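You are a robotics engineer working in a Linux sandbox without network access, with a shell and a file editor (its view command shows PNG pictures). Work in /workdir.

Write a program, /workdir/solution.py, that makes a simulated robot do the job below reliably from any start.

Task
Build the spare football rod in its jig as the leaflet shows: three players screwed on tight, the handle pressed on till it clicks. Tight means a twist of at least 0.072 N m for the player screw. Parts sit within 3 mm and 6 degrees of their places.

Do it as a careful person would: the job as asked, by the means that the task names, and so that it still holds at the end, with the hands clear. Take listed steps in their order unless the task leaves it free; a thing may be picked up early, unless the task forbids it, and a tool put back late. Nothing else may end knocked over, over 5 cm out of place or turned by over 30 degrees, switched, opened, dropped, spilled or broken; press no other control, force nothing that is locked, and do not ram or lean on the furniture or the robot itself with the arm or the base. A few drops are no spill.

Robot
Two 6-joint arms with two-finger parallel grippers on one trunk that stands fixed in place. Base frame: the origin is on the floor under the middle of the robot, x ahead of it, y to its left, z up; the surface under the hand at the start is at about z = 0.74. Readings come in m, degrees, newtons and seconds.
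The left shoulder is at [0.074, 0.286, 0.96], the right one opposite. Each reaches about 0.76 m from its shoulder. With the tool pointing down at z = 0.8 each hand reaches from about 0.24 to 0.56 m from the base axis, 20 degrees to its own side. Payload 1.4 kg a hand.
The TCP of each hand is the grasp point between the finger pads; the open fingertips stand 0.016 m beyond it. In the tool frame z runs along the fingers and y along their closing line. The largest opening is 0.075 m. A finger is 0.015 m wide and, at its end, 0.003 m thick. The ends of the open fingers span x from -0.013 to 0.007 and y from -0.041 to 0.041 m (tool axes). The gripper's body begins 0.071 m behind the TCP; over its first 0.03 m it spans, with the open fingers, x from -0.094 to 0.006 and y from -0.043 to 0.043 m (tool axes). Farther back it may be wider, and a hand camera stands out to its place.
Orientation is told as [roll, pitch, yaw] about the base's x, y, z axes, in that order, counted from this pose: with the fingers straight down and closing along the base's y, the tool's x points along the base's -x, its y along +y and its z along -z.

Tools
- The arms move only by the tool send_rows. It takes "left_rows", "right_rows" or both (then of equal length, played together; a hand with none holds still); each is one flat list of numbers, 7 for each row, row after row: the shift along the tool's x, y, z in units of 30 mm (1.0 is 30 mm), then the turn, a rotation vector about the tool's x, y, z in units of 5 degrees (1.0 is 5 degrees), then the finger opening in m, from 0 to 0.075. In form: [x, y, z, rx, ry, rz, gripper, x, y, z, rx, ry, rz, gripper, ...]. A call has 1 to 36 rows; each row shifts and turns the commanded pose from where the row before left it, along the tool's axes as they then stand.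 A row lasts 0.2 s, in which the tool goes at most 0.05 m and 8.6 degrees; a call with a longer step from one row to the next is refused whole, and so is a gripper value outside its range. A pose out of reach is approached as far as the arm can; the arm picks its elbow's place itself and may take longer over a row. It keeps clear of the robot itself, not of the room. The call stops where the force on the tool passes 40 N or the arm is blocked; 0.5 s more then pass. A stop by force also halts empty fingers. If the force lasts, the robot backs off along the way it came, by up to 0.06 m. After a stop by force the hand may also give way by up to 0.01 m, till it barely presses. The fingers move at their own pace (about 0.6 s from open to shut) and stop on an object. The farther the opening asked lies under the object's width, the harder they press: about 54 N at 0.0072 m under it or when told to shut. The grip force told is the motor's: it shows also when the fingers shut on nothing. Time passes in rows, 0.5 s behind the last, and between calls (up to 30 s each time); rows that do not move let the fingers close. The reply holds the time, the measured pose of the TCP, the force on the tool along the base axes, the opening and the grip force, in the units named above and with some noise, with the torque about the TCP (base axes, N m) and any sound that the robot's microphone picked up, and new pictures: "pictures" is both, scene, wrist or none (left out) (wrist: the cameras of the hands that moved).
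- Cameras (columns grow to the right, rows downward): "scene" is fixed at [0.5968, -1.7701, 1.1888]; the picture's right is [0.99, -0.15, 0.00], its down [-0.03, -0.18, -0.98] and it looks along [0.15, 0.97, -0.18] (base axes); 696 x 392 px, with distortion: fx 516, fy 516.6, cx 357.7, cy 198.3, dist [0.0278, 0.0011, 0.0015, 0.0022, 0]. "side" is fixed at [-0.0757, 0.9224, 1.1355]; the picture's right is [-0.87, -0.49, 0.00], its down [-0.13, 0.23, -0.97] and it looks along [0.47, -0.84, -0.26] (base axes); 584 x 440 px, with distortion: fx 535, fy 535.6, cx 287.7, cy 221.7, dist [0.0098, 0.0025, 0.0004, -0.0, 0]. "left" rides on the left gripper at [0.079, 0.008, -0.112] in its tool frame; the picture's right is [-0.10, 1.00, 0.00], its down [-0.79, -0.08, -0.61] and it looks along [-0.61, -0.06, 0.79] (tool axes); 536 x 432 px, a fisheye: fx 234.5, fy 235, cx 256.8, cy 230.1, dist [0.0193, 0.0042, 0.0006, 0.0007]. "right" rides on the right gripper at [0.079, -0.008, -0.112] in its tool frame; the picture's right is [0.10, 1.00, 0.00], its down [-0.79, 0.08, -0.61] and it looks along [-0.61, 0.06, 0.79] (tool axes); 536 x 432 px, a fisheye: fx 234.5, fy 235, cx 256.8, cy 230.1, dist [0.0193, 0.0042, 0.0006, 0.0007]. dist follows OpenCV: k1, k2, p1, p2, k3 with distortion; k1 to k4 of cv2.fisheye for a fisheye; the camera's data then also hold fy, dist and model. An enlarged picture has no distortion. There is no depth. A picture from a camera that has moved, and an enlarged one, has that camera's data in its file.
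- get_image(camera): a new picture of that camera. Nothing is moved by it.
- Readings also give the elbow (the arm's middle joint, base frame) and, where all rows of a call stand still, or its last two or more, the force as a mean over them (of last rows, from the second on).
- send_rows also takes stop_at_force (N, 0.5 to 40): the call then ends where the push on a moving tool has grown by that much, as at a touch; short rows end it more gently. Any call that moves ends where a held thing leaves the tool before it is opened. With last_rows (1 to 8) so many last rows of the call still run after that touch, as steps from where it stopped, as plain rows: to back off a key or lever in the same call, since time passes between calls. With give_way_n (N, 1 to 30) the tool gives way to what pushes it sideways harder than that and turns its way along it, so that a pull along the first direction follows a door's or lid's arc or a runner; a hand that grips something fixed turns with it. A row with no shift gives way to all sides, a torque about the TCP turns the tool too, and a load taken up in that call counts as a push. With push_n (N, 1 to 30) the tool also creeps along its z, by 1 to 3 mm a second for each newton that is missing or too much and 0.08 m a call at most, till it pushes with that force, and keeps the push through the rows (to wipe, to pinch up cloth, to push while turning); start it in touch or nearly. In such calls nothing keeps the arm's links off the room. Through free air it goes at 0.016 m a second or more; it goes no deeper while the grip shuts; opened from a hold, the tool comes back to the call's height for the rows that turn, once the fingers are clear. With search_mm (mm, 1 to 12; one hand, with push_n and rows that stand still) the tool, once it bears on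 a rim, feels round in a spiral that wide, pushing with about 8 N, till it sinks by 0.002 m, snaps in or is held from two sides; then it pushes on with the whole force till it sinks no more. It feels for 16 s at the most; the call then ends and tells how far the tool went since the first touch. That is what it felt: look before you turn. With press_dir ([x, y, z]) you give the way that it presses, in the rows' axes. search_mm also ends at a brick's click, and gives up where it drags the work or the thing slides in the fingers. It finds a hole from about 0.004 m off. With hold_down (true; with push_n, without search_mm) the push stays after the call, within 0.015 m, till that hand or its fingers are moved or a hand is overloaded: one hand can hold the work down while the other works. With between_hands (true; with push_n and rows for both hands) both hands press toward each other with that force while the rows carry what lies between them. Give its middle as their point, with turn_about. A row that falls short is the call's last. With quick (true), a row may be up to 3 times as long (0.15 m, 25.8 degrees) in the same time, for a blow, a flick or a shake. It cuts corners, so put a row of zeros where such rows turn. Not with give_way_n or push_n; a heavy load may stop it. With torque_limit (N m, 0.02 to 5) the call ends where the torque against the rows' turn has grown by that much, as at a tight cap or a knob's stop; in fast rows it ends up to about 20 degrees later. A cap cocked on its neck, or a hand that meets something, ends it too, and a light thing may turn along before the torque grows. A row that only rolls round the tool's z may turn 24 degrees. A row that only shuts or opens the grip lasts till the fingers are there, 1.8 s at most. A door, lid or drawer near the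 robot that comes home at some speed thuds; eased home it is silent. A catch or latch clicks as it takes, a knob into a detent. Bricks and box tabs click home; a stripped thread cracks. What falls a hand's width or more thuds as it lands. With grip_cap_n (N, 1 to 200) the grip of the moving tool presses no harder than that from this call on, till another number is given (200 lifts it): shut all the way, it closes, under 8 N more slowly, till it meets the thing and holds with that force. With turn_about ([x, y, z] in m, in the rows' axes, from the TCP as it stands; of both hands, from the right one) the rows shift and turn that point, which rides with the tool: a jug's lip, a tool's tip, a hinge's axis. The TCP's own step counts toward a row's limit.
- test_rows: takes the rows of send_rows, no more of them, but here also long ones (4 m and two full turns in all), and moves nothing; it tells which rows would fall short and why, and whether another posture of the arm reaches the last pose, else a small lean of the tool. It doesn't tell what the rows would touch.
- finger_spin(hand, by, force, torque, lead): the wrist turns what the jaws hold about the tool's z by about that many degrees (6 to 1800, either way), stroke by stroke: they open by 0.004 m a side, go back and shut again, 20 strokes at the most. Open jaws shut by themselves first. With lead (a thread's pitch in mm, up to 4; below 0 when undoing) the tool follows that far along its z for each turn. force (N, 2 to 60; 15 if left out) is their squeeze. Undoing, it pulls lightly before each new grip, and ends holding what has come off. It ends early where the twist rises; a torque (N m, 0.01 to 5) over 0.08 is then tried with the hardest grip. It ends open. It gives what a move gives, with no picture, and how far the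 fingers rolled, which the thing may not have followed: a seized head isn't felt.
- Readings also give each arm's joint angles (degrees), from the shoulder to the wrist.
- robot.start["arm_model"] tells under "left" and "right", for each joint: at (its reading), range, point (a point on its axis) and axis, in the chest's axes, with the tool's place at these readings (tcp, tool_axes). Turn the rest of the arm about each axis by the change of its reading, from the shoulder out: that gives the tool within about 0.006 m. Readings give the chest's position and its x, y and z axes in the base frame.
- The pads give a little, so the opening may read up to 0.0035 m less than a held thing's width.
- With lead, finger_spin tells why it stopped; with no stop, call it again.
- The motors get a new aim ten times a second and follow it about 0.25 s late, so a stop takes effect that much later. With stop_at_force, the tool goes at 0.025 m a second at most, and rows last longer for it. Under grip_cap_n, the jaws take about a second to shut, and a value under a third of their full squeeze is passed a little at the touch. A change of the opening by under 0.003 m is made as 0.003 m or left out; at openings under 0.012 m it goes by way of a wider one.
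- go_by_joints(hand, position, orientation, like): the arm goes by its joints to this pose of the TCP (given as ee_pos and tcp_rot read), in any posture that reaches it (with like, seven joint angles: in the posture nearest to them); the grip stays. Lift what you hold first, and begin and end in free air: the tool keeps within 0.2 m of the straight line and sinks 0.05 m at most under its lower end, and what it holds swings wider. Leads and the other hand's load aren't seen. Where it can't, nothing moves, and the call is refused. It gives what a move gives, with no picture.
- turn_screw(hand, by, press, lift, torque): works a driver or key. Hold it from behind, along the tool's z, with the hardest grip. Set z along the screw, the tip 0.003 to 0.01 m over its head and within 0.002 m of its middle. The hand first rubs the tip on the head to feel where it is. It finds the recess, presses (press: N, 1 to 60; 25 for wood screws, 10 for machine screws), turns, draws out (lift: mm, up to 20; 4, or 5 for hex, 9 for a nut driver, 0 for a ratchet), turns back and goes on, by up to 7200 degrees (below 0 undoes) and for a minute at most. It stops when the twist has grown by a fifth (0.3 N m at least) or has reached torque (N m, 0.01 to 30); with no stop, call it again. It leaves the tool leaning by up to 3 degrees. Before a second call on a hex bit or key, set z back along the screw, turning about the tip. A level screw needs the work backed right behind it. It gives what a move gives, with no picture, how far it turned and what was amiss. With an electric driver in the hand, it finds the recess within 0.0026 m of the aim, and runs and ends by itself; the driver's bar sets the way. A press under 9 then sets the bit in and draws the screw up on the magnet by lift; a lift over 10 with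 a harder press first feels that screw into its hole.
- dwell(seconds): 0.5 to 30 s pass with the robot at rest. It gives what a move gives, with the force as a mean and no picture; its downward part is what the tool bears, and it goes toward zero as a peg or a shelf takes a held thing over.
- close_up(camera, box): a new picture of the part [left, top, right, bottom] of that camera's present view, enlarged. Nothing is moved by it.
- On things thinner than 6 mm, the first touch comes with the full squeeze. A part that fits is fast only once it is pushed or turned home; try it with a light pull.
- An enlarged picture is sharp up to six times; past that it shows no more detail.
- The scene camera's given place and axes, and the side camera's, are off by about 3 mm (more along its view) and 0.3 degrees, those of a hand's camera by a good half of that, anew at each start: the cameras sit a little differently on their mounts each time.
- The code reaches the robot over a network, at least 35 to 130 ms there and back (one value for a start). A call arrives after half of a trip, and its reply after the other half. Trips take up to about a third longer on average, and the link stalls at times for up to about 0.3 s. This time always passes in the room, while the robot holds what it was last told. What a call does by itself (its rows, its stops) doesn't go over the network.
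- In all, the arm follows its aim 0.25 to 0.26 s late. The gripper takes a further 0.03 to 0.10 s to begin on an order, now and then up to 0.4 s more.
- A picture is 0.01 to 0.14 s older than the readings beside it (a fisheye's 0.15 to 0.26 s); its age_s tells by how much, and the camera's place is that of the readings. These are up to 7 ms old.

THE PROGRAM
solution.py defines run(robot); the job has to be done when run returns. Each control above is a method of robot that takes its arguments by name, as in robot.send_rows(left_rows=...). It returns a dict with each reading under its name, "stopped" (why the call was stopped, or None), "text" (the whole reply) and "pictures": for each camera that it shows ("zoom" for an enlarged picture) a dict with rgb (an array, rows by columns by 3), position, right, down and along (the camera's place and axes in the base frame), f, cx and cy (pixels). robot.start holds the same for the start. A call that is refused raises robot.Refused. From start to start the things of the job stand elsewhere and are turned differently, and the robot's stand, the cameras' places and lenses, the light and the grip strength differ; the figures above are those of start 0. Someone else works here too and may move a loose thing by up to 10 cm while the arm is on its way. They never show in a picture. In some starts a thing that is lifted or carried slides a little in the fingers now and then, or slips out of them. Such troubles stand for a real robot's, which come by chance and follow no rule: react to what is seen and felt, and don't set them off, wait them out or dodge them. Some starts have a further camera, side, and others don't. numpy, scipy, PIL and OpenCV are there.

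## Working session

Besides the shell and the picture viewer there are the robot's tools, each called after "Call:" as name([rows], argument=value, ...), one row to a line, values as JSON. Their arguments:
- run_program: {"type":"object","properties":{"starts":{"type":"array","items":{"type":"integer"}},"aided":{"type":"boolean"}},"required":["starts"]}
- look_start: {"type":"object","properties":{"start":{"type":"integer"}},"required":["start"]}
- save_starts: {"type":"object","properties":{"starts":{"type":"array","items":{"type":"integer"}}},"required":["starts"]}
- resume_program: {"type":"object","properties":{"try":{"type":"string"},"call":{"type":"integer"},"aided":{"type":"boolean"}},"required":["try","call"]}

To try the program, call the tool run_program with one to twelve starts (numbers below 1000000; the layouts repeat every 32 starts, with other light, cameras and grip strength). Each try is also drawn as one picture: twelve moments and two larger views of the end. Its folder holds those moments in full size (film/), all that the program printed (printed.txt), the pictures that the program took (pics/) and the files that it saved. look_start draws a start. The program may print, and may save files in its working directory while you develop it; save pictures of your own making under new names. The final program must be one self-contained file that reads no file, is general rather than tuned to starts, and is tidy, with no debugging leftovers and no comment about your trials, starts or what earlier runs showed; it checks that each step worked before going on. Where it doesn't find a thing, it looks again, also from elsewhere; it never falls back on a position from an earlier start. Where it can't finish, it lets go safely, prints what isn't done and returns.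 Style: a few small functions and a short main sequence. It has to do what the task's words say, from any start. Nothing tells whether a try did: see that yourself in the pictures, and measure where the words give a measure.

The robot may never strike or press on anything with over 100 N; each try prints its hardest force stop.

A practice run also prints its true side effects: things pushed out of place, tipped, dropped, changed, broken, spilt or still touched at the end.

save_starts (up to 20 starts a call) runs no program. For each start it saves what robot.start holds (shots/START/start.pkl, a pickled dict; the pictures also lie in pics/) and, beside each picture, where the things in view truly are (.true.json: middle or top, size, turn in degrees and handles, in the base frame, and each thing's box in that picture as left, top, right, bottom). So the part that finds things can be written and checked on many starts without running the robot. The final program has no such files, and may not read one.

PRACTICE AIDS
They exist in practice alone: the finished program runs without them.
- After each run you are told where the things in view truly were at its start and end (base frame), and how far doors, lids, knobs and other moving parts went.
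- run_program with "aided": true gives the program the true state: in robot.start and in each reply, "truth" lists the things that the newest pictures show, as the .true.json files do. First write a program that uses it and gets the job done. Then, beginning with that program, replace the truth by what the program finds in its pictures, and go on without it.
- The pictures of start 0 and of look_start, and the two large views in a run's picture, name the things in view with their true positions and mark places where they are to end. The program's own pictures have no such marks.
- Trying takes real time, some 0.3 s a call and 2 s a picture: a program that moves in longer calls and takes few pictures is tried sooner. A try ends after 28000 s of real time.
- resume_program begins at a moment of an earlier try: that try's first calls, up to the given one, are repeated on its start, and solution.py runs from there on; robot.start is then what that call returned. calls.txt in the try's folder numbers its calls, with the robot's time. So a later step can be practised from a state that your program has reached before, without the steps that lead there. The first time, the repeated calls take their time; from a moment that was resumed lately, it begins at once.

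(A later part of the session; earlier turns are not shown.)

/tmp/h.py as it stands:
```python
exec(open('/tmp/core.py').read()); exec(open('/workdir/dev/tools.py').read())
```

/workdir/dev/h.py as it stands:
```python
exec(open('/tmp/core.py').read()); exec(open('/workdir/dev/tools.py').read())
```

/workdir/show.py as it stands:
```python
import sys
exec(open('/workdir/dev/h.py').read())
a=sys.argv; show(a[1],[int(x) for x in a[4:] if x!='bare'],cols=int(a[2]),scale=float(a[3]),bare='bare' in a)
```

```bash
cd /workdir && cat src/h_build.py
```

```text
# ---------------------------------------------------------------- the halves and the rod

def astray(arm, half, goal):
    """How far a half's corners lie from their places; what the camera tells along its line of sight counts for less."""
    corners = np.array([(-70, 0, 0), (10, 15, 0), (10, -15, 0)]) * MM
    off, ray = apply(half.T, corners) - apply(goal, corners), unit(apply(goal, corners) - apply(arm.tool, CAMERA))
    return np.linalg.norm(off - 0.65 * ray * (off * ray).sum(1, keepdims=True), axis=1).max()


def is_seated(arm, half, goal, tolerance):
    return astray(arm, half, goal) < tolerance and np.degrees(np.arccos(min(half.T[2, 2], 1))) < 1.7


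def nest_view(y):
    return round_about((-0.02, y, BOARD), 0.06)


def seat(bench, arm, goal):
    """Sets a held half down on its place again and again, each time with a better aim, till it sinks in."""
    half, miss = arm.held, np.zeros(6)
    bench.travel(arm, arm.joints(shift(z=HOVER) @ goal @ inv(arm.hold)))
    for n in range(17):
        view = arm.look(np.vstack([around(half), nest_view(goal[1, 3])]))
        check_hold(bench, arm, view, sliding(arm))
        bench.fix(arm, view)
        note('seen', n, mm(inv(goal) @ half.T), 'astray %.1f' % (astray(arm, half, goal) * 1000))
        if is_seated(arm, half, goal, (1.5 + 0.1 * n) * MM):
            return
        aim = goal @ twist(-miss * FLAT) @ shift(z=(10 if n == 0 else max(-4 - n, -10)) * MM)
        miss += max(0.6 / (1 + n / 2), 0.3) * (arm.peck(aim, arm.hold, 23 * MM * Z) - miss)
    raise Trouble('it did not go in')


def place_half(bench, shape, y):
    arm, goal = fetch(bench, shape, shift(y=y)[None])
    half = arm.held
    seat(bench, arm, goal)
    let_go(arm, goal)
    view = arm.look(np.vstack([around(half), nest_view(y)]))
    bench.fix(arm, view)
    found = refine(bench, view, half, doubt(2, 2))
    note('END', mm(inv(goal) @ half.T), 'astray %.1f' % (astray(arm, half, goal) * 1000))
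    if not found or not is_seated(arm, half, goal, 2.2 * MM):
        raise Trouble('it does not lie in its nest')
    half.T, half.placed = goal, True


def is_under(relief, thing):
    return relief.room(relief.wide, apply(thing.T, thing.skin()) + round_about(0, 0.012)[:, None] + 0.015 * Z).min() < -0.01


def clear_way(bench):
    """Moves the parts that lie where the rod's end will stand over them."""
    rod = Thing(ROD, ROD_HOME)
    relief = Relief([rod])
    for shape, goals in ((FRONT, shift(y=np.array(NESTS))), (SCREW, screw_goals(NESTS[2], 30)), (HANDLE, handle_goals())):
        for thing in bench.loose(shape) * 3:
            if is_under(relief, thing):
                bench.busy = thing
                move(bench, thing, goals, [rod])


def seek_rod(bench):
    """Looks where the rod lies now; if it is not in its rest where it was, the table is looked over afresh."""
    for rod in bench.all(ROD):
        find_loose_rod(bench, rod)
        return rod
    if bench.lacks(RESTING_ROD):
        survey(bench)
    for rod, side in itertools.product(bench.all(RESTING_ROD), (ABOVE, RIGHT, NEARSIDE)):
        if refine(bench, bench.look_at(apply(rod.T, -0.23 * X), 0.22, 0.1, side), rod, doubt((5, 7, 1), (0.2, 0.2, 1))):
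            return rod
    bench.things = bench.but(*bench.all(RESTING_ROD))
    raise Trouble('the rod is not where it was')


def take_rod(bench, rod):
    """Takes the rod up. Gives the arm and the rod's pose in the grooves, with its holes as far up as one grip can roll them."""
    roll = np.degrees(np.arctan2(rod.T[2, 1], rod.T[2, 2]))
    for home in ROD_HOME @ turn(X, roll * np.array([0, 0.35, 0.7, 1])):
        cost, arm, n, *_ = plan(bench, rod, home[None])
        if np.isfinite(cost):
            note('plan', arm, rod, n, home, True, cost)
            take(bench, arm, rod, n)
            if rod.shape is RESTING_ROD:
                rod.shape = ROD
                bench.add(ROD_REST, rod.T)
            return arm, home
    raise Trouble('no grip was found for it')


def lower_rod(bench, arm, goal):
    """Brings the held rod over the grooves, corrects its aim a few times and sets it down."""
    miss = np.zeros(6)
    for place in (shift(z=0.038 - arm.held.T[2, 3]) @ arm.held.T, shift(z=0.038) @ goal):
        arm.glide(place @ inv(arm.hold), step=0.008)
    for n, height in enumerate((16, 12, 12, -1)):
        hold, view = arm.hold, arm.look(nest_view(0))
        with contextlib.suppress(Trouble):
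            check_hold(bench, arm, view, sliding(arm))
            bench.fix(arm, view)
        note('hold', mm(inv(hold) @ arm.hold))
        arm.hold = hold @ shift(x=(inv(hold) @ arm.hold)[0, 3])
        miss += 0.8 / (1 + n / 2) * (arm.peck(shift(z=height * MM) @ goal @ twist(-miss), arm.hold, 20 * MM * Z) - miss)
        note('peck', n, mm(inv(goal) @ arm.held.T), 'miss', (miss * 1000)[:3].round(1))


def lay_rod(bench):
    """Lays the rod in the grooves, a little short of the stop, and slides it home."""
    rod = seek_rod(bench)
    arm, home = take_rod(bench, rod)
    middle = apply(arm.hold, -30 * MM * X)
    arm.send([arm.aim] * 3, load=np.array([4.2 * Z, middle]))
    lower_rod(bench, arm, shift(y=-6 * MM) @ home)
    for force, y in (((0, 0, -2), -6), ((0, 4, -1), -1), ((0, 10, -1), 2), ((0, 2, -1), 0.5)):
        arm.send([arm.joints(shift(y=y * MM) @ home @ inv(arm.hold))] * 5, load=np.array([force, middle]))
        note('push', force, mm(inv(ROD_HOME) @ rod.T))
    let_go(arm, home)
    found = refine(bench, bench.look_at(NESTS[1] * Y, 0.16, 0.06), rod, doubt((2, 0.3, 0.3), (4, 0.05, 0.05)))
    note('END', mm(inv(ROD_HOME) @ rod.T))
    if not found or abs(rod.T[1, 3]) > 1.2 * MM or apart(rod.T, ROD_HOME)[1] > 12:
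        raise Trouble('its holes do not stand over the nests')
    rod.T, rod.placed = ROD_HOME, True


# ---------------------------------------------------------------- the screws

FACE, HEAD = 14 * MM, 2 * MM * X
STANDOUT, PITCH, SNUG, TWIST = 4.32 * MM, 0.8 * MM, 88, 0.165


def screw_goals(y, lean):
    """A screw that stands over a player's hole, turned this way and that, with its tip leaning away from the hand's camera."""
    return shift(y=y, z=FACE + 31 * MM) @ turn(Z, np.arange(120, 241, 15.0)) @ turn(Y, 90 + lean)


def least_tilt(bench, arm, y):
    """How far a hand has to lean to reach over a player's hole."""
    relief = Relief(bench.but(arm.held))
    return next((tilt for tilt in range(6, 40, 2) if strain(arm, relief, screw_goals(y, tilt) @ ALONG_SCREW, 8 * MM).min() < 3), 40)


def slant(arm):
    """How far a held screw points off the fingers, toward the camera."""
    return np.degrees(np.arctan2(arm.hold[0, 0], arm.hold[2, 0]))


def swung(arm, angle):
    """The hold on a screw that has swung round its head by this much more."""
    pivot = pose(p=apply(arm.hold, HEAD))
    return pivot @ turn(Y, angle) @ inv(pivot) @ arm.hold


def at_edge(arm, y, tilt, angle, gap=0):
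    """The tool's pose in which the held screw, at this slant, touches the board's far edge."""
    lean, hands = np.radians(angle - tilt), hand_at(np.zeros(3), 0, tilt)
    out = np.where(lean > 0, 29 * np.sin(lean), 20 * np.tan(lean)) + 2.4 + gap
    return shift(BOARD_FAR[0] + out * MM, y, BOARD + np.minimum(29 * np.cos(np.maximum(lean, 0)) - 8, 19) * MM) @ pose(p=-apply(hands, [apply(arm.hold, HEAD)])[..., 0, :]) @ hands


def swing(bench, arm, y, steep):
    """Pushes a held screw against the board's far edge, so that it swings between the pads till its slant is nearly `steep`."""
    relief, screw = Relief(bench.but(arm.held)), arm.held
    ys, tilts = (a.ravel() for a in np.meshgrid(np.arange(-0.2, 0.26, 0.015), np.arange(20, 46, 5.0)))
    starts, ends = at_edge(arm, ys, tilts, slant(arm), 8), at_edge(arm, ys, tilts, steep)
    cost = sum(strain(arm, relief, tools, arm.width) for tools in (starts, ends)) + 10 * np.abs(ys - y) + np.abs(slant(arm) - tilts - 15) / 5
    cost += 50 * (relief.room(relief.easy, apply(starts @ arm.hold, screw.skin()) + round_about(0, 0.002)[:, None, None]).min(0) < 0)
    if cost.min() > 50:
        raise Trouble("no free place was found at the board's edge")
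    start, end, miss = starts[cost.argmin()], ends[cost.argmin()], 3 * MM * X
    bench.travel(arm, arm.joints(shift(z=HOVER) @ start))
    bench.fix(arm, arm.look(round_about((-0.02, ys[cost.argmin()], BOARD), 0.12)))
    arm.glide(start, step=0.006)
    arm.grip(0, force=12)
    for _ in range(8):
        arm.glide(pose(p=-miss) @ end, step=0.004)
        head = apply(screw.T, HEAD)
        x, _, z = apply(inv(arm.tool), [BOARD_FAR[0] + 2.4 * MM, head[1], BOARD - MM]) - apply(arm.hold, HEAD)
        note('swing', ((head - apply(end @ arm.hold, HEAD)) / MM).round(1), (miss / MM).round(1), np.degrees(np.arctan2(x, z)).round(1), arm.reply[arm.hand + '_force'], arm.width, arm.reply[arm.hand + '_grip_force'])
        if np.degrees(np.arctan2(x, z)) < steep + 8:
            break
        miss += (4 * MM, 0, 0.7 * (head - apply(end @ arm.hold, HEAD))[2])
    arm.hold = swung(arm, np.degrees(np.arctan2(x, z)) - slant(arm))
    arm.glide(shift(x=6 * MM) @ end, step=0.004)
    arm.grip(0)
    arm.rise(HOVER * Z)
    note('swung', slant(arm), place_text(arm.hold))


def player_seen(bench, arm, view, y, screw):
    """Where a player shows in the view, as against its nest. A front that has been pushed off its place has to be set again."""
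    front, sure = min(bench.all(FRONT), key=lambda front: apart(front.T, shift(y=y))[0]), bench.fix(arm, view)
    T, share, _ = fit(view, FRONT, shift(y=y), doubt((1, 1 if screw.placed else 6, 0.5), (0.5, 0.5, 1)) * (1 if sure else 4), [screw])
    note('refine', view, front, T, share)
    if sure and not screw.placed and (share < 0.4 or abs(T[1, 3] - y) > 5 * MM):
        front.T, front.placed = T, False
        bench.done.discard((place_half, FRONT, y))
        raise Trouble('the player is not in its nest')
    return T @ shift(y=-y) if share > 0.4 else np.eye(4)


def depth(arm, tip):
    return FACE - (arm.tool @ tip)[2, 3]


def sink(arm, tip, y):
    """Presses a screw that stands in a front's hole on through the rod. The front is loose on the rod:
    the screw draws it to and fro till their holes line up. Says whether it went through."""
    over = shift(y=y - (arm.tool @ tip)[1, 3], z=depth(arm, tip) - 13 * MM) @ arm.tool
    for sway in (0, 3, -3, 6, -6, 9, -9):
        arm.glide(shift(y=sway * MM) @ over, step=0.002)
        note('sway', sway, mm(shift(y=-y, z=-FACE) @ arm.tool @ tip))
        if depth(arm, tip) > 10 * MM:
            arm.glide(shift(z=-6 * MM) @ over, step=0.002)
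            note('deep', mm(shift(y=-y, z=-FACE) @ arm.tool @ tip))
            break
    return depth(arm, tip) > 13 * MM


def check_screw(bench, arm, y, pivot):
    """Sees how the screw sits in the hand, in which it may have swung by some degrees; gives the view."""
    view = arm.look(np.vstack([around(Thing(FRONT, shift(y=y))), arm.held.T[:3, 3]]))
    check_hold(bench, arm, View(view.lens, view.eye), doubt((pivot / 3, 0.7, pivot / 6), (0.1, pivot, 2)))
    note('hold', '%.1f' % slant(arm), place_text(arm.hold))
    return view


def find_tip(arm, view):
    """Learns how far the held screw has swung from where its steel ends, over the player's blue."""
    angles = np.arange(-20, 20.1, 0.25)
    holds = swung(arm, angles)
    line = apply(holds, np.outer(np.arange(25.25, 34, 0.5), MM * X)) + 1.85 * MM * np.cross(Y, holds[:, None, :3, 0])
    steel = sample(cv2.GaussianBlur(view.rgb, (0, 0), 1.5), view.project(apply(arm.tool, line))) @ STEEL
    step = steel[:, :12].mean(1) - steel[:, 12:].mean(1) - 1.2 * np.abs(angles)
    note('scan', step.argmax() / 4 - 20, step.max().round())
    if step.max() > 25:
        arm.hold = holds[step.argmax()]
        arm.carry()


def over_hole(bench, arm, y, least):
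    """Brings a held screw to where its tip shows on a player's hole, 15 mm over it; gives its turn, as an index to the goals."""
    goals = screw_goals(y, max(least - slant(arm), 0))
    tools = goals @ inv(arm.hold)
    k = np.argmin(strain(arm, Relief(bench.but(arm.held)), shift(z=0.003) @ tools, arm.width) + np.abs(goals[:, 1, 2]))
    ray = apply(tools[k], CAMERA) - (0, y, FACE)
    bench.travel(arm, arm.joints(pose(p=0.015 * ray / ray[2]) @ tools[k]))
    return k


def enter(bench, arm, y, least):
    """Sets a held screw's tip down by its hole again and again, each time with a better aim, till it sinks in."""
    screw, mouth, miss, touching = arm.held, shift(y=y, z=FACE), np.zeros(6), False
    k = over_hole(bench, arm, y, least)
    for n in range(14):
        view = check_screw(bench, arm, y, 2 if n else 6)
        find_tip(arm, view)
        if not max(least - 15, -8) < slant(arm) < 45:
            raise Trouble('it has swung in the fingers')
        off = player_seen(bench, arm, view, y, screw)
        point, eye = apply(inv(off), [apply(screw.T, 31 * MM * X), view.eye[:3, 3]])
        if touching:
            point += (point - eye) * (FACE - point[2]) / (point - eye)[2]
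        goal = screw_goals(y, max(least - slant(arm), 0))[k]
        tip = pose((arm.hold @ inv(goal))[:3, :3], apply(inv(arm.tool), point))
        aim = mouth @ twist(-miss * FLAT) @ shift(*bench.rng.normal(size=2) * n * 0.06 * MM, z=(3 if n == 0 else -6) * MM)
        note('tip', ((point - mouth[:3, 3]) / MM).round(1))
        miss += max(0.6 / (1 + n / 2), 0.3) * (arm.peck(aim, tip, 16 * MM * Z) - miss)
        note('peck', n, mm(inv(mouth) @ arm.tool @ tip), 'miss', (miss * 1000)[:3].round(1))
        touching = n > 0 and depth(arm, tip) < 3 * MM
        if depth(arm, tip) > 3 * MM:
            before = slant(arm)
            if sink(arm, tip, y - (off @ mouth)[1, 3] + y):
                check_screw(bench, arm, y, 4)
                if abs(slant(arm) - before) < 12:
                    return
            arm.rise(15 * MM * Z, step=0.004)
    raise Trouble('it did not go in')


def head_height(bench, arm, screw, y):
    """Looks at an upright screw; gives how far its head stands over the player, or None if it does not show."""
    view = arm.look(np.vstack([around(Thing(FRONT, shift(y=y))), (0, y, 0.035)]))
    off = player_seen(bench, arm, view, y, screw)
    others = [Thing(shape, off @ T) for shape, T in ((FRONT, shift(y=y)), (BACK, shift(y=y)), (ROD, ROD_HOME))]
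    for higher in (0, 6, 12, -5):
        guess = off @ shift(z=higher * MM) @ screw.T
        seen, share, _ = fit(view, SCREW, guess, doubt((2, 0.15, 0.15), (0.1, 0.5, 0.5)), others)
        note('refine', view, screw, seen, share)
        if share > 0.55:
            screw.T = inv(off) @ guess @ shift(x=(inv(guess) @ seen)[0, 3])
            return screw.T[2, 3] - 4 * MM - FACE


def set_screw(bench, y):
    least = {arm: least_tilt(bench, arm, y) for arm in bench.arms}
    arm, _ = fetch(bench, SCREW, screw_goals(y, max(min(least.values()) + 2, 24)))
    screw = arm.held
    note('least', list(least.values()), arm.hand)
    swing(bench, arm, y, max(least[arm], 20))
    enter(bench, arm, y, least[arm])
    screw.placed, screw.turned = True, 0
    let_go(arm, shift(y=y, z=FACE + STANDOUT + 4 * MM) @ turn(Y, 90))
    gap = head_height(bench, arm, screw, y)
    note('END gap', gap)
    if gap is None:
        screw.T, screw.placed = shift(y=y, z=BOARD - TABLE) @ LOOKS[SCREW][0], False
        raise Trouble('no screw stands in the hole')


def on_head(y, gap, yaw, tilt):
    """The tool's pose with its fingertips round the head of a screw that stands so far out; the lower it is, the nearer their corners."""
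    return hand_at((0, y, FACE + max(gap - MM, MM)), yaw, tilt) @ shift(x=-max(min(tilt / 6, 3.5) * MM - gap, 0))


def plan_stroke(bench, y):
    """The arm, the tilt and the headings, clockwise, of a long and upright stroke round a screw."""
    relief, yaws, best = Relief(bench.things), np.arange(150, -151, -5.0), []
    for arm, tilt in itertools.product(bench.arms, range(10, 41, 5)):
        q = np.array([arm.joints(on_head(y, gap, yaws, tilt)) for gap in (3 * MM, 25 * MM)])
        fine = (relief.admits(arm, q, 20 * MM, relief.tight - 0.02) & (spare(q) > 9)).all(0)
        ends = np.flatnonzero(np.diff(np.r_[0, fine, 0])).reshape(-1, 2)
        best += [(np.log(min(b - a, 31)) - tilt / 30, arm, tilt, yaws[a + max(b - a - 31, 0) // 2:b][:31]) for a, b in ends]
    if not best:
        raise Trouble('no hand can turn it')
    return max(best, key=lambda b: b[0])[1:]


def stroke(arm, way, hard, torque):
    """Grips a screw's head and turns it along a way. Gives the degrees that it has followed, and whether its twist reached the torque."""
    arm.grip(0 if hard else 5.5 * MM)
    start, stop = arm.tool, ''
    if not 6 * MM < arm.width < 10 * MM:
        return 0, False
    try:
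        arm.follow(arm.joints(way), torque_limit=torque)
    except Trouble as trouble:
        stop = str(trouble)
        if 'torque' not in stop and 'left the tool' not in stop:
            raise
    return apart(start, arm.tool)[1] * (0.5 if 'left the tool' in stop else 1), 'torque' in stop


def tighten(bench, y):
    """Turns a screw in by its head, stroke by stroke, till it lies on the player and has twice borne the twist.
    Once it should be tight by the count of its turns, the strokes are short, so as to spare the thread."""
    screw, borne = min(bench.all(SCREW), key=lambda screw: abs(screw.T[1, 3] - y)), 0
    arm, tilt, yaws = plan_stroke(bench, y)
    bench.travel(arm, arm.joints(on_head(y, 0.025, yaws[0], tilt)))
    arm.wide, gap = 20 * MM, screw.T[2, 3] - 4 * MM - FACE
    arm.grip(arm.wide)
    for _ in range(40):
        seen = head_height(bench, arm, screw, y)
        gap += 0 if seen is None else 0.6 * (seen - gap)
        screw.T[2, 3] = FACE + 4 * MM + gap
        due = STANDOUT / PITCH * 360 + SNUG - screw.turned
        part, torque = yaws[:max(int(due / 5), 5) + 1], float(np.clip(TWIST + 0.0006 * due, 0.1, TWIST))
        arm.land(on_head(y, gap, yaws[0], tilt), 1.2 * MM)
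        turned, tight = stroke(arm, on_head(y, gap, part[1:], tilt), due < 5 * len(yaws) + SNUG or gap < 0.4 * MM, torque)
        note('STROKE', arm.hand, tilt, yaws[0], part[-1], 'gap %.2f' % (gap * 1000), seen, arm.width, arm.reply[arm.hand + '_grip_force'], torque, tight, round(screw.turned + turned), arm.heard)
        screw.turned += turned
        gap, borne = max(gap - turned / 360 * PITCH, 0), (borne + 1) * tight
        if borne >= (2 if due < turned + 30 and gap < 2 * MM else 4):
            return let_go(arm)
        arm.grip(arm.wide)
        back = yaws[np.argmin(apart(on_head(y, gap, yaws, tilt), arm.tool)[1])::-2]
        arm.follow(arm.joints(shift(z=0.012) @ on_head(y, gap, np.r_[back, yaws[0]], tilt)))
    raise Trouble('it did not get tight')


# ---------------------------------------------------------------- the handle

HANDLE_HOME, RUN, FLEX = shift(y=-335 * MM) @ turn(Z, 90), 45 * MM, 0.55 * MM


def handle_goals():
    """The handle just before the rod's end, on one or another of its flats."""
    return HANDLE_HOME @ shift(x=-RUN - 4 * MM) @ turn(X, np.array([0, 45, -45.0]))


def sight(bench, arm):
    """Sees how the handle sits in the hand and where the rod's end is; gives the view."""
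    view = arm.look(np.vstack([round_about(-0.275 * Y, 0.012), apply(arm.held.T, round_about(0.04 * X, 0.02))]))
    check_hold(bench, arm, view, doubt((2, 0.5, 1.5), (1, 2, 1)))
    arm.fix(view, [arm.held], ROD_END)
    return view


def line_up(bench, arm, goal):
    miss = np.zeros(6)
    for n in range(10):
        sight(bench, arm)
        mouth = apply(inv(goal) @ arm.held.T, 0.05 * X)
        note('line', n, mm(inv(goal) @ arm.held.T), (mouth / MM).round(1), place_text(arm.hold))
        if n > 1 and np.linalg.norm(mouth[1:]) < 0.9 * MM:
            return
        miss += max(0.7 / (1 + n / 2), 0.3) * (arm.peck(goal @ twist(-miss), arm.hold, 20 * MM * Z) - miss)


def push(arm, home, along, force):
    """Aims the held handle at a place along the rod, with a force; gives how far it has truly come."""
    aim = arm.joints(shift(z=0.5 * MM) @ home @ shift(x=along + FLEX * force) @ inv(arm.hold))
    arm.send(np.linspace(arm.aim, aim, 5)[1:], load=np.array([force * Y, arm.hold[:3, 3]]))
    note('PUSH', force, mm(inv(home) @ arm.held.T), arm.reply[arm.hand + '_force'], arm.heard)
    return (inv(home) @ arm.held.T)[0, 3] - FLEX * force


def slide_on(arm, home):
    """Pushes the handle along the rod, harder where it sticks, till it clicks; says whether it did."""
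    along, force, arm.heard = -RUN - 4 * MM, 0, ''
    while force <= (8 if along < 10 * MM - RUN else 30):
        before, along = along, push(arm, home, min(along + 3 * MM, 2 * MM), force)
        if 'snap' in arm.heard:
            break
        force = force + 2 if along - before < 1.5 * MM else max(force - 2, 2)
    push(arm, home, along, 0)
    return 'snap' in arm.heard


def press_handle(bench):
    arm, goal = fetch(bench, HANDLE, handle_goals())
    handle, home = arm.held, goal @ shift(x=RUN + 4 * MM)
    bench.travel(arm, arm.joints(shift(z=0.02) @ goal @ inv(arm.hold)))
    if shows_bore(bench, sight(bench, arm), handle, handle.T) is False:
        raise Trouble('its closed end faces the rod')
    for _ in range(4):
        line_up(bench, arm, goal)
        if slide_on(arm, home):
            sight(bench, arm)
            note('END', mm(inv(home) @ handle.T))
            handle.placed = True
            return let_go(arm, home)
        arm.glide(goal @ inv(arm.hold), step=0.004)
    raise Trouble('it did not click')
```

```bash
cd /workdir && cat src/i_main.py; sed -n 250,292p src/f_find.py; sed -n 1,80p src/g_carry.py
```

```text
# ---------------------------------------------------------------- the job

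PLAYERS = (('left', NESTS[0]), ('right', NESTS[2]), ('middle', NESTS[1]))
STEPS = {(calibrate,): 'finding the jig', (survey,): 'finding the parts',
         **{(place_half, BACK, y): 'the %s back half' % name for name, y in PLAYERS},
         (clear_way,): 'making way for the rod', (lay_rod,): 'the rod',
         **{(place_half, FRONT, y): 'the %s front half' % name for name, y in PLAYERS},
         **{(set_screw, y): 'setting the %s screw' % name for name, y in PLAYERS},
         **{(tighten, y): 'tightening the %s screw' % name for name, y in PLAYERS},
         (press_handle,): 'the handle'}


def attempt(bench, name, step, *arguments):
    """Tries a step; says whether it worked."""
    note('step', bench, name)
    try:
        step(bench, *arguments)
    except Trouble as trouble:
        print('%s: %s' % (name, trouble))
        note('TROUBLE', name, trouble)
        return False
    return True


def withdraw(bench):
    free_hands(bench)
    for arm in bench.arms:
        bench.park(arm)


def work(bench):
    """Goes on with the first step that is not done, till all are done or one has failed too often; gives the rest."""
    failures = collections.Counter()
    while True:
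        undone = [step for step in STEPS if step not in bench.done]
        if not undone or failures[undone[0]] == 12:
            return [STEPS[step] for step in undone]
        if attempt(bench, STEPS[undone[0]], *undone[0]):
            bench.done.add(undone[0])
            continue
        failures[undone[0]] += 1
        if bench.busy:
            bench.busy.troubles += 1
        if not any(attempt(bench, 'freeing the hands', free_hands) for _ in range(4)):
            return [STEPS[step] for step in STEPS if step not in bench.done]


def run(robot):
    bench = Bench(robot)
    undone = work(bench)
    any(attempt(bench, 'taking the hands clear', withdraw) for _ in range(3))
    print('Not done: %s.' % ', '.join(undone) if undone else 'The rod is built.')
def find_screws(bench, views):
    """Looks closely at each place that may hold a screw, and keeps the likeliest; one that gave trouble counts for less."""
    wanted, found = 3 - len(bench.all(SCREW)), []
    for rough, T in spot(views, SCREW, NEAR, FAR, bench.things, step=MM, count=8):
        screw = Thing(SCREW, T)
        if rough > 0.25 and sum(score > 0.7 for score, _ in found) < wanted:
            with contextlib.suppress(Trouble):
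                view = bench.look_at(apply(T, 15 * MM * X), 0.2, 0.055)
                score = find_near(bench, view, screw, 0.02, others=[other for _, other in found])
                found += [(score - 0.3 * any(apart(screw.T, place)[0] < 0.03 for place in bench.doubtful), screw)] if score else []
    bench.things += [screw for _, screw in sorted(found, key=lambda f: -f[0])[:wanted]]


def find_on_board(bench):
    """Looks the jig's board over for parts that have fallen on it."""
    for y in NESTS:
        view = bench.look_at(np.array([-0.02, y, BOARD]), 0.25, 0.12, bench.sides[0])
        for shape in filter(bench.lacks, (BACK, FRONT, HANDLE, SCREW)):
            thing = Thing(shape, shift(-0.02, y, BOARD - TABLE) @ LOOKS[shape][0])
            if find_near(bench, view, thing, 0.11):
                bench.things.append(thing)


def survey(bench):
    """Looks the table over, each time from another side, and adds what it shows beyond the things that are known."""
    tiles = ((-.16, -.55), (.02, -.58), (.06, -.45), (-.16, -.35), (-.02, -.33), (.15, -.35), (.15, -.15), (-.16, -.15),
             (-.16, .05), (.15, .05), (.15, .25), (-.16, .25), (-.16, .42), (.06, .42))
    views = [bench.look_at(np.array([x, y, TABLE]), 0.3, 0.125, bench.sides[0]) for x, y in tiles]
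    bench.sides, bench.surveys = bench.sides[1:] + bench.sides[:1], bench.surveys + 1
    bench.things = bench.but(bench.unseen)
    if bench.lacks(RESTING_ROD) and bench.lacks(ROD):
        find_rod(bench, views)
    find_halves(bench, views)
    for shape in filter(bench.lacks, (HANDLE, SCREWDRIVER)):
        (score, T), = spot(views, shape, NEAR, FAR, bench.things, range(0, 360, 3))
        if score > 0.5:
            bench.add(shape, T)
    for shape in filter(bench.lacks, (TOOL_BLOCK, SCREW_BLOCK)):
        find_block(bench, views, shape)
    if any(map(bench.lacks, (LEAFLET, TOOL_BLOCK, SCREW_BLOCK))):
        bench.things.append(bench.unseen)
        raise Trouble("the leaflet or a tool's block was not found")
    find_screws(bench, views)


# ---------------------------------------------------------------- taking things and putting them down

HOVER, PUSH = 40 * MM, 35 * MM
ALONG_SCREW = turn(Y, 90) @ turn(Z, 180) @ shift(x=4 * MM, z=-10 * MM)


class Grips:
    """Ways to hold a thing: the tool's `poses` in the thing's frame, the same once the jaws have `shut`, the `widths`
    between the pads, the `openings` on the way in and what each `costs`. Only the `fine` ones serve to build with;
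    by then the tool sits on the thing as `used` tells."""

    def __init__(self, shape, *families, used=None):
        low, high = np.swapaxes(shape.solids, 0, 1) + [[[-MM]], [[MM]]]
        rows = [row for row in itertools.chain(*families)
                for points in [apply(row[0], np.vstack([finger(side, row[3], BLADE) for side in (1, -1)]))[:, None]]
                if not ((points > low) & (points < high)).all(-1).any()]
        self.poses, self.shut, self.widths, self.openings, self.costs, self.fine = map(np.array, zip(*rows))
        self.used = self.poses if used is None else np.broadcast_to(used, self.poses.shape)


def flat_grips(x, low, width, yaws, skews, tilts, leans, fine):
    """Grips across a thing at x that keep the fingertips over the height `low`."""
    for yaw, skew, tilt, lean, gap in itertools.product(yaws, skews, tilts, leans, (16, 8)):
        sine, cosine = np.abs(np.sin(np.radians([skew, tilt, lean]))), np.cos(np.radians(skew))
        opening = (width + gap + 16 * sine[0]) / cosine + 12 * sine[2]
        tip = np.array([x, 0, low + 6 * sine[1] + opening / 2 * sine[2]]) * MM
        cost = abs(tilt - tilts[0]) / 10 + abs(lean) / 3 + abs(skew) / 5 + (gap < 10) * 2 + (not fine) * 2 + (width < 6) * 2
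        yield hand_at(tip, yaw + skew, tilt, lean), hand_at(tip, yaw, tilt, lean), width * MM, min(opening, 75) * MM, cost, fine


def half_grips(shape, low, tips, *more):
    tilts, skews = (5, -20, -10, 0, 10, 15, 20, 25, 30, 35, 40, 45), (0, 15, -15, 30, -30)
    return Grips(shape, flat_grips(-17, tips, 30, (0, 180), (0,), tilts, (0,), True),
                 flat_grips(-16, low + 2, 30, (0, 180), skews, tilts, (0, 10, -10), False),
                 flat_grips(-50, low + 1.5, 15.7, (0, 180), skews, tilts, (0, 10, -10), False),
                 *(flat_grips(*family, (90, -90), (0,), tilts, (0,), False) for family in more))


def rod_grips():
    for tilt, lean, depth in itertools.product((0, -10, 10, 20), range(-50, 51, 5), (8, 6.5, 5)):
        T = hand_at(-36 * MM * X, 180, tilt, lean) @ shift(z=depth * MM)
        yield T, T, 16 * MM, 24 * MM, abs(lean) / 15 + abs(tilt) / 10 - depth / 2 + 4, True


def handle_grips():
    tilts = (0, -10, 10, 20, 30)
    return Grips(HANDLE, *(flat_grips(x, -9, 31, (180,), (0,), (20, 15, 25, 10), (0,), True) for x in (18, 8)),
                 *(flat_grips(x, -9, 31, (0, 180), (0, 15, -15), tilts, (0,), False) for x in (0, -25, 25)))


def screw_grips():
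    """To build with, a screw is held by its head, with its tip toward the camera and the hand leaning away from it."""
    flat = inv(lying(4.8, 4.35)) @ shift(z=TABLE)
    for tilt, gap in itertools.product((-22, -27, -16, -10, -5), (12, 7)):
        T = flat @ hand_at(2 * MM * X, 180, tilt) @ shift(x=6 * MM)
        yield T, T, 9 * MM, (9 + gap) * MM, abs(tilt + 22) / 4 + (gap < 10) * 2, True
    tilts, across, leans = (0, -20, -10, 10, 20, 30, 35, 40, 45, 50), ((0, 180), (0, 15, -15, 30, -30, 45, -45)), (0, 10, -10)
    for x, thickness, yaws, skews, leans in ((5, 9, *across, leans), (13, 5, *across, leans + (20, -20)), (24, 5, *across, leans),
                                         (15.5, 31, (90, -90), (0, 15, -15), (0,))):
        for T, _, width, opening, cost, _ in flat_grips(x, 0, thickness, yaws, skews, tilts, leans, False):
            T = flat @ pose(p=(1.6 + 9.7 * T[2, 0]) * MM * unit(T[:3, 0] * (1, 1, 0))) @ T
            if opening * abs(T[2, 1]) < 6.5 * MM:
                yield T, T, width, opening, cost + 15 * abs(T[2, 1]), False


GRIPS = {BACK: half_grips(BACK, -14, -6, (22, -6, 28)), FRONT: half_grips(FRONT, 0, 5, (-2.5, 11, 39)),
         RESTING_ROD: Grips(RESTING_ROD, rod_grips()), SCREW: Grips(SCREW, screw_grips(), used=ALONG_SCREW), HANDLE: handle_grips()}
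GRIPS[ROD] = GRIPS[RESTING_ROD]


def strain(arm, relief, tools, openings):
    """What it costs an arm to come down to each of these poses; infinite where it cannot."""
    q, above = arm.joints(tools), arm.joints(pose(p=HOVER * upward(tools)) @ tools)
    openings = np.broadcast_to(openings, tools.shape[:-2])
    cost = np.maximum(12 - np.minimum(spare(q), spare(above)), 0) / 2
    fine = (cost < 4.5) & arm.reaches(above)
    fine[fine] = relief.admits(arm, q[fine], openings[fine], relief.tight)
    cost[fine] += 5 * ~relief.admits(arm, q[fine], openings[fine], relief.easy)
```

```bash
cd /workdir && python3 show.py 043_start39 3 0.6 0 1 2 && grep -n "rrod" runs/042_*/notes.txt runs/039_*/notes.txt | grep refine | cut -c1-150 | awk -F'/notes.txt' '{print substr($1,6), $2}' | sed 's/refine rrod//; s/:[0-9]*:\[[0-9]*\]//' | awk '{printf "%s %s %s %s %s | ", $1,$3,$4,$5,$6; if (NR%3==0) print ""}' | head -50
```

```text
042_start14 0.75 (129.8 66.0 -22.8 | 042_start14 0.60 (127.7 65.5 -22.6 | 042_start14 0.67 (128.2 65.6 -22.9 | 
042_start15 0.71 (109.9 80.7 -23.1 | 042_start15 0.48 (109.1 80.2 -22.9 | 042_start15 0.84 (109.3 79.6 -23.0 | 
042_start16 0.74 (130.2 32.5 -23.9 | 042_start16 0.66 (129.2 34.9 -22.8 | 042_start16 0.63 (129.5 34.0 -22.9 | 
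042_start17 0.74 (124.7 107.4 -22.1 | 042_start17 0.67 (124.5 107.6 -22.1 | 042_start17 0.75 (124.6 107.2 -21.8 | 
042_start19 0.80 (134.1 81.3 -22.8 | 042_start19 0.59 (132.4 79.8 -21.8 | 042_start19 0.54 (132.1 80.5 -21.0 | 
042_start21 0.76 (136.6 100.0 -21.6 | 042_start21 0.65 (133.6 97.8 -20.5 | 042_start21 0.74 (133.5 97.9 -20.6 | 
042_start39 0.80 (110.9 80.9 -22.8 | 042_start39 0.72 (110.1 84.7 -21.8 | 042_start39 0.64 (110.0 89.9 -21.7 | 
042_start46 0.73 (129.8 66.1 -22.9 | 042_start46 0.59 (127.5 65.2 -22.8 | 042_start46 0.63 (127.8 64.5 -23.6 | 
042_start47 0.71 (110.1 80.6 -22.6 | 042_start47 0.50 (108.8 79.8 -22.5 | 042_start47 0.68 (110.6 79.3 -23.2 | 
042_start48 0.69 (131.3 32.9 -22.9 | 042_start48 0.58 (128.9 35.3 -22.8 | 042_start48 0.69 (129.4 33.2 -22.6 | 
042_start51 0.80 (134.0 81.2 -22.4 | 042_start51 0.64 (132.5 79.9 -21.0 | 042_start51 0.56 (132.7 80.4 -20.0 | 
042_start52 0.73 (93.4 28.5 -22.5 | 042_start52 0.61 (91.7 28.4 -21.9 | 042_start52 0.55 (91.6 28.0 -22.5 | 
039_start10 0.71 (130.8 10.8 -23.2 | 039_start10 0.75 (126.4 10.4 -22.9 | 039_start10 0.61 (127.7 11.6 -23.0 | 
039_start12 0.73 (103.5 22.0 -23.2 | 039_start12 0.66 (101.7 20.4 -21.4 | 039_start12 0.68 (101.0 20.2 -20.7 | 
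039_start13 0.72 (122.5 -10.0 -23.1 | 039_start13 0.52 (121.4 -12.7 -22.7 | 039_start13 0.84 (122.5 -11.8 -22.7 | 
039_start14 0.76 (130.1 66.0 -22.8 | 039_start14 0.55 (127.6 65.5 -22.8 | 039_start14 0.64 (128.1 64.6 -22.9 | 
039_start15 0.73 (110.1 80.6 -23.0 | 039_start15 0.54 (109.4 84.5 -23.4 | 039_start15 0.68 (109.6 86.2 -23.7 | 
039_start16 0.30 (174.6 29.9 -21.5 | 039_start16 0.32 (174.1 30.5 -22.3 | 039_start16 0.28 (176.0 29.6 -22.6 | 
039_start16 0.31 (176.0 30.0 -22.3 | 039_start16 0.31 (176.5 30.3 -21.8 | 039_start16 0.27 (180.3 28.8 -21.5 | 
039_start16 0.28 (177.1 30.0 -22.0 | 039_start16 0.31 (177.0 30.0 -22.2 | 039_start17 0.76 (124.8 107.7 -22.5 | 
039_start17 0.67 (124.5 108.1 -22.1 | 039_start17 0.77 (124.8 107.7 -21.6 | 039_start18 0.77 (113.3 33.8 -23.4 | 
039_start18 0.49 (112.3 32.6 -23.6 | 039_start18 0.72 (113.1 31.5 -23.4 | 039_start19 0.80 (134.0 81.2 -22.8 | 
039_start19 0.66 (132.5 79.8 -20.7 | 039_start19 0.79 (132.8 80.7 -19.9 | 039_start20 0.71 (93.4 28.6 -23.1 | 
039_start20 0.53 (92.3 27.6 -23.5 | 039_start20 0.69 (92.3 26.5 -23.5 | 039_start21 0.77 (134.4 100.3 -22.3 | 
039_start21 0.66 (134.2 102.2 -21.1 | 039_start21 0.75 (133.1 102.4 -21.1 | 039_start6 0.71 (140.2 53.4 -23.0 | 
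039_start6 0.50 (139.3 53.0 -23.0 | 039_start6 0.94 (139.4 51.3 -22.9 | 
```

View /tmp/a.png

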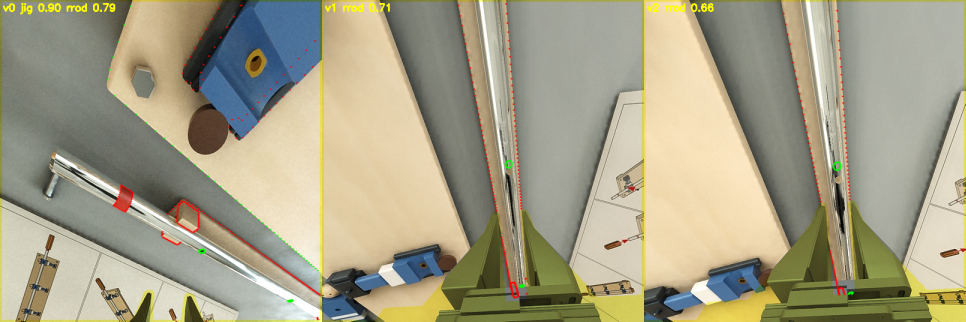

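```bash
cd /workdir && cat dev/ed.py; cat dev/hooks.py; grep -n -B4 -A4 "STOPPED" runs/042_start51/notes.txt | grep -v "torque" | cut -c1-230 | tail -60; cat dev/t_stroke.py
```

```text
def sub(path, old, new):
    s=open(path).read(); assert s.count(old)==1,(path,old,s.count(old)); open(path,'w').write(s.replace(old,new))
def between_(path, a, b, new):
    s=open(path).read(); i=s.index(a); j=s.index(b,i); open(path,'w').write(s[:i]+new+s[j:])


# ---- dev hooks
import pickle, warnings, traceback; warnings.simplefilter("ignore")
np.set_printoptions(precision=2, suppress=True, linewidth=200)
LOG, MOVES, CTX, STATES = [], [], {}, {}
def mm(T):
    d = untwist(T); return np.r_[d[:3] * 1000, np.degrees(d[3:])].round(1)
def dump():
    pickle.dump(LOG, open('log.pkl', 'wb')); pickle.dump(MOVES, open('moves.pkl', 'wb')); pickle.dump(STATES, open('states.pkl', 'wb'))
_send = Arm.send
def send_logged(self, aims, *a, **k):
    q0, aim0 = self.q, self.aim
    try:
        return _send(self, aims, *a, **k)
    finally:
        MOVES.append(dict(n=CTX['robot'].n, hand=self.hand, q0=q0, aim0=aim0, aims=np.atleast_2d(aims), q=self.q, aim=self.aim, force=self.reply[self.hand + '_force'], torque=self.reply[self.hand + '_torque'], told=self.told, tool=self.tool, width=self.width, clock=self.reply['clock']))
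Arm.send = send_logged
class Spy:
    def __init__(self, robot):
        self._r, self.start, self.Refused, self.truth, self.n, self.pics = robot, robot.start, robot.Refused, robot.start.get('truth'), 0, 0
    def __getattr__(self, name):
        def call(**k):
            self.n += 1
            r = getattr(self._r, name)(**k)
            self.pics += len(r.get('pictures') or ())
            if r.get('truth'): self.truth = r['truth']
            if r.get('heard'): say('HEARD', r['heard'])
            if r.get('stopped') and 'torque' not in r['stopped']: say('STOPPED', r['stopped'])
            return r
        return call
NAMES = {JIG: 'jig', BACK: 'back', FRONT: 'front', HANDLE: 'handle', ROD: 'rod', RESTING_ROD: 'rrod', SCREW: 'screw', SCREW_BLOCK: 'sblock', TOOL_BLOCK: 'tblock', SCREWDRIVER: 'driver', ROD_REST: 'rest', LEAFLET: 'leaflet', UNSEEN: 'unseen', ROD_END: 'end', LOOSE_ROD: 'lrod'}
NOTES = open('notes.txt', 'w')
def say(*a):
    print('[%d]' % CTX['robot'].n, *a, file=NOTES, flush=True)
def place_text(T):
    return '(%.1f %.1f %.1f | %.1f %.1f %.1f)' % (*(T[:3, 3] * 1000), *Rotation.from_matrix(T[:3, :3]).as_euler('xyz', degrees=True))
def note(tag, *a):
    if tag in ('fix', 'refine', 'near'):
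        view, thing, T, share = a
        if not hasattr(view, 'number'): view.number = len(LOG) - 1
        LOG[view.number]['items'].append((tag, NAMES.get(thing.shape, 'jig'), view.eye, thing.T, T, share))
        say('v%d' % view.number, tag, NAMES.get(thing.shape), '%.2f' % share, place_text(T), 'moved', mm(inv(thing.T) @ T))
    elif tag == 'plan':
        arm, thing, n, place, direct, cost = a; g = GRIPS[thing.shape]
        say('PLAN %.1f' % cost, arm.hand, NAMES[thing.shape], place_text(thing.T), 'grip', place_text(g.poses[n] @ inv(pose(DOWN))), round(g.openings[n], 4), 'to', place_text(place), direct)
    elif tag == 'grip':
        arm, thing, grip = a
        say('grip off', mm(inv(thing.T @ grip) @ arm.tool), 'q', arm.q.round(0))
    elif tag == 'step':
        bench, name = a; names = list(STEPS.values())
        if name in names:
            k = names.index(name); again = sum(1 for key in STATES if key % 100 == k)
            say('STEP', k + 100 * again, name, 'clock', bench.arms[0].reply['clock'], bench.arms[1].reply['clock']); save_state(bench, k + 100 * again); dump()
            if k == 2 and not again:
                for t in bench.things: say('  ', NAMES[t.shape], place_text(t.T))
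            if k == CTX.get('until'): raise SystemExit
    else:
        say(tag, *a)
_look = Arm.look
def look_logged(self, *a, **k):
    view = _look(self, *a, **k); view.number = len(LOG)
    LOG.append(dict(lens={k: v for k, v in view.lens.items() if k != 'rgb'}, pic=self.robot.pics - 1, eye=view.eye, free=cv2.imencode('.png', view.free)[1], items=[], truth=self.robot.truth, n=self.robot.n, tool=self.tool, hand=self.hand, width=self.width, q=self.q))
    return view
Arm.look = look_logged
def save_state(bench, k):
    arms = []
    for a in bench.arms:
        d = {k: v for k, v in a.__dict__.items() if k not in ('robot', 'reply', 'held')}; d['lens'] = {k: v for k, v in a.lens.items() if k != 'rgb'}
        d['held'] = bench.things.index(a.held) if a.held else None; arms.append(d)
    STATES[k] = pickle.dumps(dict(things=[(NAMES[t.shape], t.T, t.placed) for t in bench.things], arms=arms, n=CTX['robot'].n, k=k, sides=bench.sides, done=[list(STEPS).index(s) for s in bench.done], more=[(t.troubles, t.shunned) for t in bench.things]))
def restore(robot, state):
    s = pickle.loads(state); shapes = {v: k for k, v in NAMES.items()}
    bench = Bench.__new__(Bench); bench.unseen = bench.busy = None; bench.arms = []; bench.things = []; bench.sides = s['sides']; bench.rng = np.random.default_rng(0); bench.surveys = 1; bench.doubtful = []
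    for n, T, placed in s['things']:
        bench.add(shapes[n], T).placed = placed; bench.things[-1].turned = 0
        if n == 'unseen': bench.unseen = bench.things[-1]
    bench.jig = bench.things[0]; bench.done = {list(STEPS)[k] for k in s.get('done', range(s['k']))}
    for t, m in zip(bench.things, s.get('more', ())): t.troubles, t.shunned = m
    for d in s['arms']:
        a = Arm.__new__(Arm); a.__dict__.update(d); a.robot = robot; a.reply = robot.start; a.lens = dict(a.lens, rgb=np.zeros((432, 536, 3))); bench.arms.append(a)
        a.held = None if a.held is None else bench.things[a.held]
    return bench, s
_run = run
def run(robot):
    robot = CTX['robot'] = Spy(robot)
    try:
        if 'STATE' in globals():
            bench, s = restore(robot, STATE); robot.n = s['n']
            if 'experiment' in globals():
                return experiment(bench)
            undone = work(bench)
            attempt(bench, 'taking the hands clear', withdraw); print('undone', undone[:1])
        else:
            _run(robot)
    except SystemExit:
        pass
    except Exception:
        say(traceback.format_exc()); print(traceback.format_exc()[-600:])
    finally:
        dump()
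312-[481] v111 refine screw 0.77 (232.9 -299.2 -39.1 | 0.3 4.4 89.3) moved [-1.1 -0.  -0.   0.   0.   3.9]
313-[481] PUSH OUT right (232.9 -299.2 -39.1 | 0.3 4.4 89.3) (247.1 -292.8 -31.7 | -56.7 -11.3 106.6) [-1.    0.01  0.  ]
314-[485] v112 near screw 0.80 (234.6 -300.7 -39.2 | 0.0 4.3 89.2) moved [-1.5 -1.7 -0.2 -0.3 -0.  -0. ]
315-[485] v112 refine screw 0.48 (235.5 -301.1 -39.1 | 0.0 4.4 89.5) moved [-0.3 -1.   0.1 -0.   0.   0.2]
316:[489] STOPPED stopped in row 8 (right hand): the force on the tool passed its limit at 40 N (the readings are from after the stop); the commanded pose is now the measured one
317-[490] TROUBLE setting the middle screw the arm was stopped: stopped in row 8 (right hand): the force on the tool passed its limit at 40 N (the readings are from after the stop); the commanded pose is now the measured one
318-[493] STEP 112 setting the middle screw clock 662.6 746.4
319-[496] v113 near screw 0.65 (228.6 -303.2 -39.2 | 0.0 4.3 89.2) moved [-2.6  6.  -0.2  0.   0.   0. ]
320-[496] v113 refine screw 0.91 (231.0 -303.7 -39.2 | 0.4 4.4 94.0) moved [-0.4 -2.4 -0.   0.   0.1  4.7]
--
502-[939] STROKE right 25 90.0 -25.0 gap 2.30 0.002237605606710163 0.0077 41.6 0.165 False 574 
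503-[942] v162 fix jig 1.00 (-0.5 1.1 0.2 | 0.1 0.0 -0.1) moved [-0.5  1.1  0.2  0.1  0.  -0.1]
504-[942] v162 refine front 0.75 (-0.2 -188.5 0.0 | -0.2 -0.3 0.6) moved [-0.2  1.5  0.  -0.2 -0.3  0.6]
505-[942] v162 refine screw 0.89 (-0.3 -188.5 20.2 | -47.1 89.7 -46.5) moved [ 0.1  1.5 -0.3 -0.6 -0.2 -0.2]
506:[955] STOPPED stopped in row 12 (right hand): the force on the tool passed its limit at 72 N (the readings are from after the stop); the commanded pose is now the measured one
507-[956] TROUBLE tightening the right screw the arm was stopped: stopped in row 12 (right hand): the force on the tool passed its limit at 72 N (the readings are from after the stop); the commanded pose is now the measured one
508-[959] STEP 114 tightening the right screw clock 1435.0 1602.6
509-[963] v163 fix jig 0.99 (-0.5 0.6 0.1 | 0.1 -0.0 0.0) moved [-0.5  0.6  0.1  0.1 -0.   0. ]
510-[963] v163 refine front 0.76 (-0.4 -189.1 0.9 | -0.2 2.5 0.7) moved [-0.4  0.9  0.9 -0.2  2.5  0.7]
exec(open('/workdir/dev/h.py').read())
import os
rows = []
for run in sorted(os.listdir('/workdir/runs')):
    if run[:3] not in sys.argv[1].split(','): continue
    M = pickle.load(open(f'/workdir/runs/{run}/moves.pkl', 'rb')); S = pickle.load(open(f'/workdir/runs/{run}/states.pkl', 'rb'))
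    if 13 not in S: continue
    n0 = pickle.loads(S[13])['n']; n1 = pickle.loads(S[16])['n'] if 16 in S else 1e9
    for a, b in zip(M, M[1:]):
        if n0 < a['n'] < n1 and len(a['aims']) == 3 and 0.006 < a['width'] < 0.01 and len(b['aims']) > 3:
            tip0, tip1 = apply(a['tool'], TIP * Z), apply(b['tool'], TIP * Z); tilt = np.degrees(np.arccos(-a['tool'][2, 2]))
            rows.append((round(tilt / 5) * 5, apart(a['tool'], b['tool'])[1], len(b['aims']) * 5, *((tip1 - tip0) * 1000), b['force'][2], tip0[1] * 1000, b['q'][1] - a['q'][1]))
R = np.array(rows); print(len(R))
for tilt in np.unique(R[:, 0]):
    for lo, hi in ((5, 30), (30, 60), (60, 90), (90, 160)):
        m = (R[:, 0] == tilt) & (R[:, 1] >= lo) & (R[:, 1] < hi)
        if m.sum() > 2: print('tilt', tilt, 'angle', lo, hi, 'n', m.sum(), 'dz', np.percentile(R[m, 5], (0, 10, 50, 90, 100)).round(1), 'Fz', np.percentile(R[m, 6], (10, 50, 90)).round(1), 'dq2', R[m, 8].mean().round(1))
```

```bash
cd /workdir && python3 dev/t_stroke.py 039,042; grep -h STOPPED runs/03[89]_*/notes.txt runs/042_*/notes.txt | cut -c1-140 | sed 's/^\[[0-9]*\] //' | sort | uniq -c | sort -rn | head -30
```

```text
881
tilt 10.0 angle 5 30 n 126 dz [-0.5  0.   0.5  0.9  1.8] Fz [-1.   0.2  2.4] dq2 -0.0
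tilt 10.0 angle 60 90 n 37 dz [-0.2 -0.   0.5  1.   1.3] Fz [-1.   1.   3.3] dq2 0.1
tilt 10.0 angle 90 160 n 494 dz [-1.4 -0.4  0.3  1.9  4.6] Fz [-2.8 -0.7  2. ] dq2 -0.3
tilt 15.0 angle 5 30 n 14 dz [0.5 0.7 0.9 1.2 1.3] Fz [-1.   0.6  2.2] dq2 -2.3
tilt 15.0 angle 90 160 n 43 dz [-0.7 -0.4 -0.1  0.3  1. ] Fz [-0.7  0.4  1.8] dq2 0.1
tilt 20.0 angle 5 30 n 15 dz [0.3 0.6 0.8 1.1 1.7] Fz [-0.4  0.1  1.7] dq2 -3.9
tilt 20.0 angle 90 160 n 62 dz [-0.8 -0.4 -0.   0.4  0.9] Fz [-0.8  0.   1. ] dq2 -0.2
tilt 25.0 angle 5 30 n 8 dz [0.5 0.6 0.7 0.9 1.1] Fz [-0.7  0.2  0.5] dq2 -5.0
tilt 25.0 angle 90 160 n 52 dz [-0.5 -0.2  0.1  0.5  0.6] Fz [-1. -0.  1.] dq2 0.4
      1 STOPPED stopped in row 8 (right hand): the force on the tool passed its limit at 40 N (the readings are from after the stop); the comm
      1 STOPPED stopped in row 8 (left hand): the held thing left the tool; the commanded pose is now the measured one
      1 STOPPED stopped in row 8 (left hand): the force on the tool passed its limit at 40 N (the readings are from after the stop); the comma
      1 STOPPED stopped in row 7 (left hand): the held thing left the tool; the commanded pose is now the measured one
      1 STOPPED stopped in row 6 (right hand): the held thing left the tool; the commanded pose is now the measured one
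      1 STOPPED stopped in row 6 (left hand): the held thing left the tool; the commanded pose is now the measured one
      1 STOPPED stopped in row 30 (left hand): the held thing left the tool; the commanded pose is now the measured one
      1 STOPPED stopped in row 28 (left hand): the held thing left the tool; the commanded pose is now the measured one
      1 STOPPED stopped in row 24 (left hand): the held thing left the tool; the commanded pose is now the measured one
      1 STOPPED stopped in row 23 (left hand): the held thing left the tool; the commanded pose is now the measured one
      1 STOPPED stopped in row 22 (left hand): the held thing left the tool; the commanded pose is now the measured one
      1 STOPPED stopped in row 20 (right hand): the held thing left the tool; the commanded pose is now the measured one
      1 STOPPED stopped in row 2 (left hand): the force on the tool passed its limit at 40 N (the readings are from after the stop); the comma
      1 STOPPED stopped in row 18 (right hand): the held thing left the tool; the commanded pose is now the measured one
      1 STOPPED stopped in row 18 (left hand): the held thing left the tool; the commanded pose is now the measured one
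      1 STOPPED stopped in row 17 (right hand): the force on the tool passed its limit at 46 N (the readings are from after the stop); the com
      1 STOPPED stopped in row 17 (left hand): the held thing left the tool; the commanded pose is now the measured one
      1 STOPPED stopped in row 15 (right hand): the held thing left the tool; the commanded pose is now the measured one
      1 STOPPED stopped in row 14 (right hand): the force on the tool passed its limit at 61 N (the readings are from after the stop); the com
      1 STOPPED stopped in row 12 (right hand): the force on the tool passed its limit at 72 N (the readings are from after the stop); the com
      1 STOPPED stopped in row 1 (right hand): the held thing left the tool; the commanded pose is now the measured one
```

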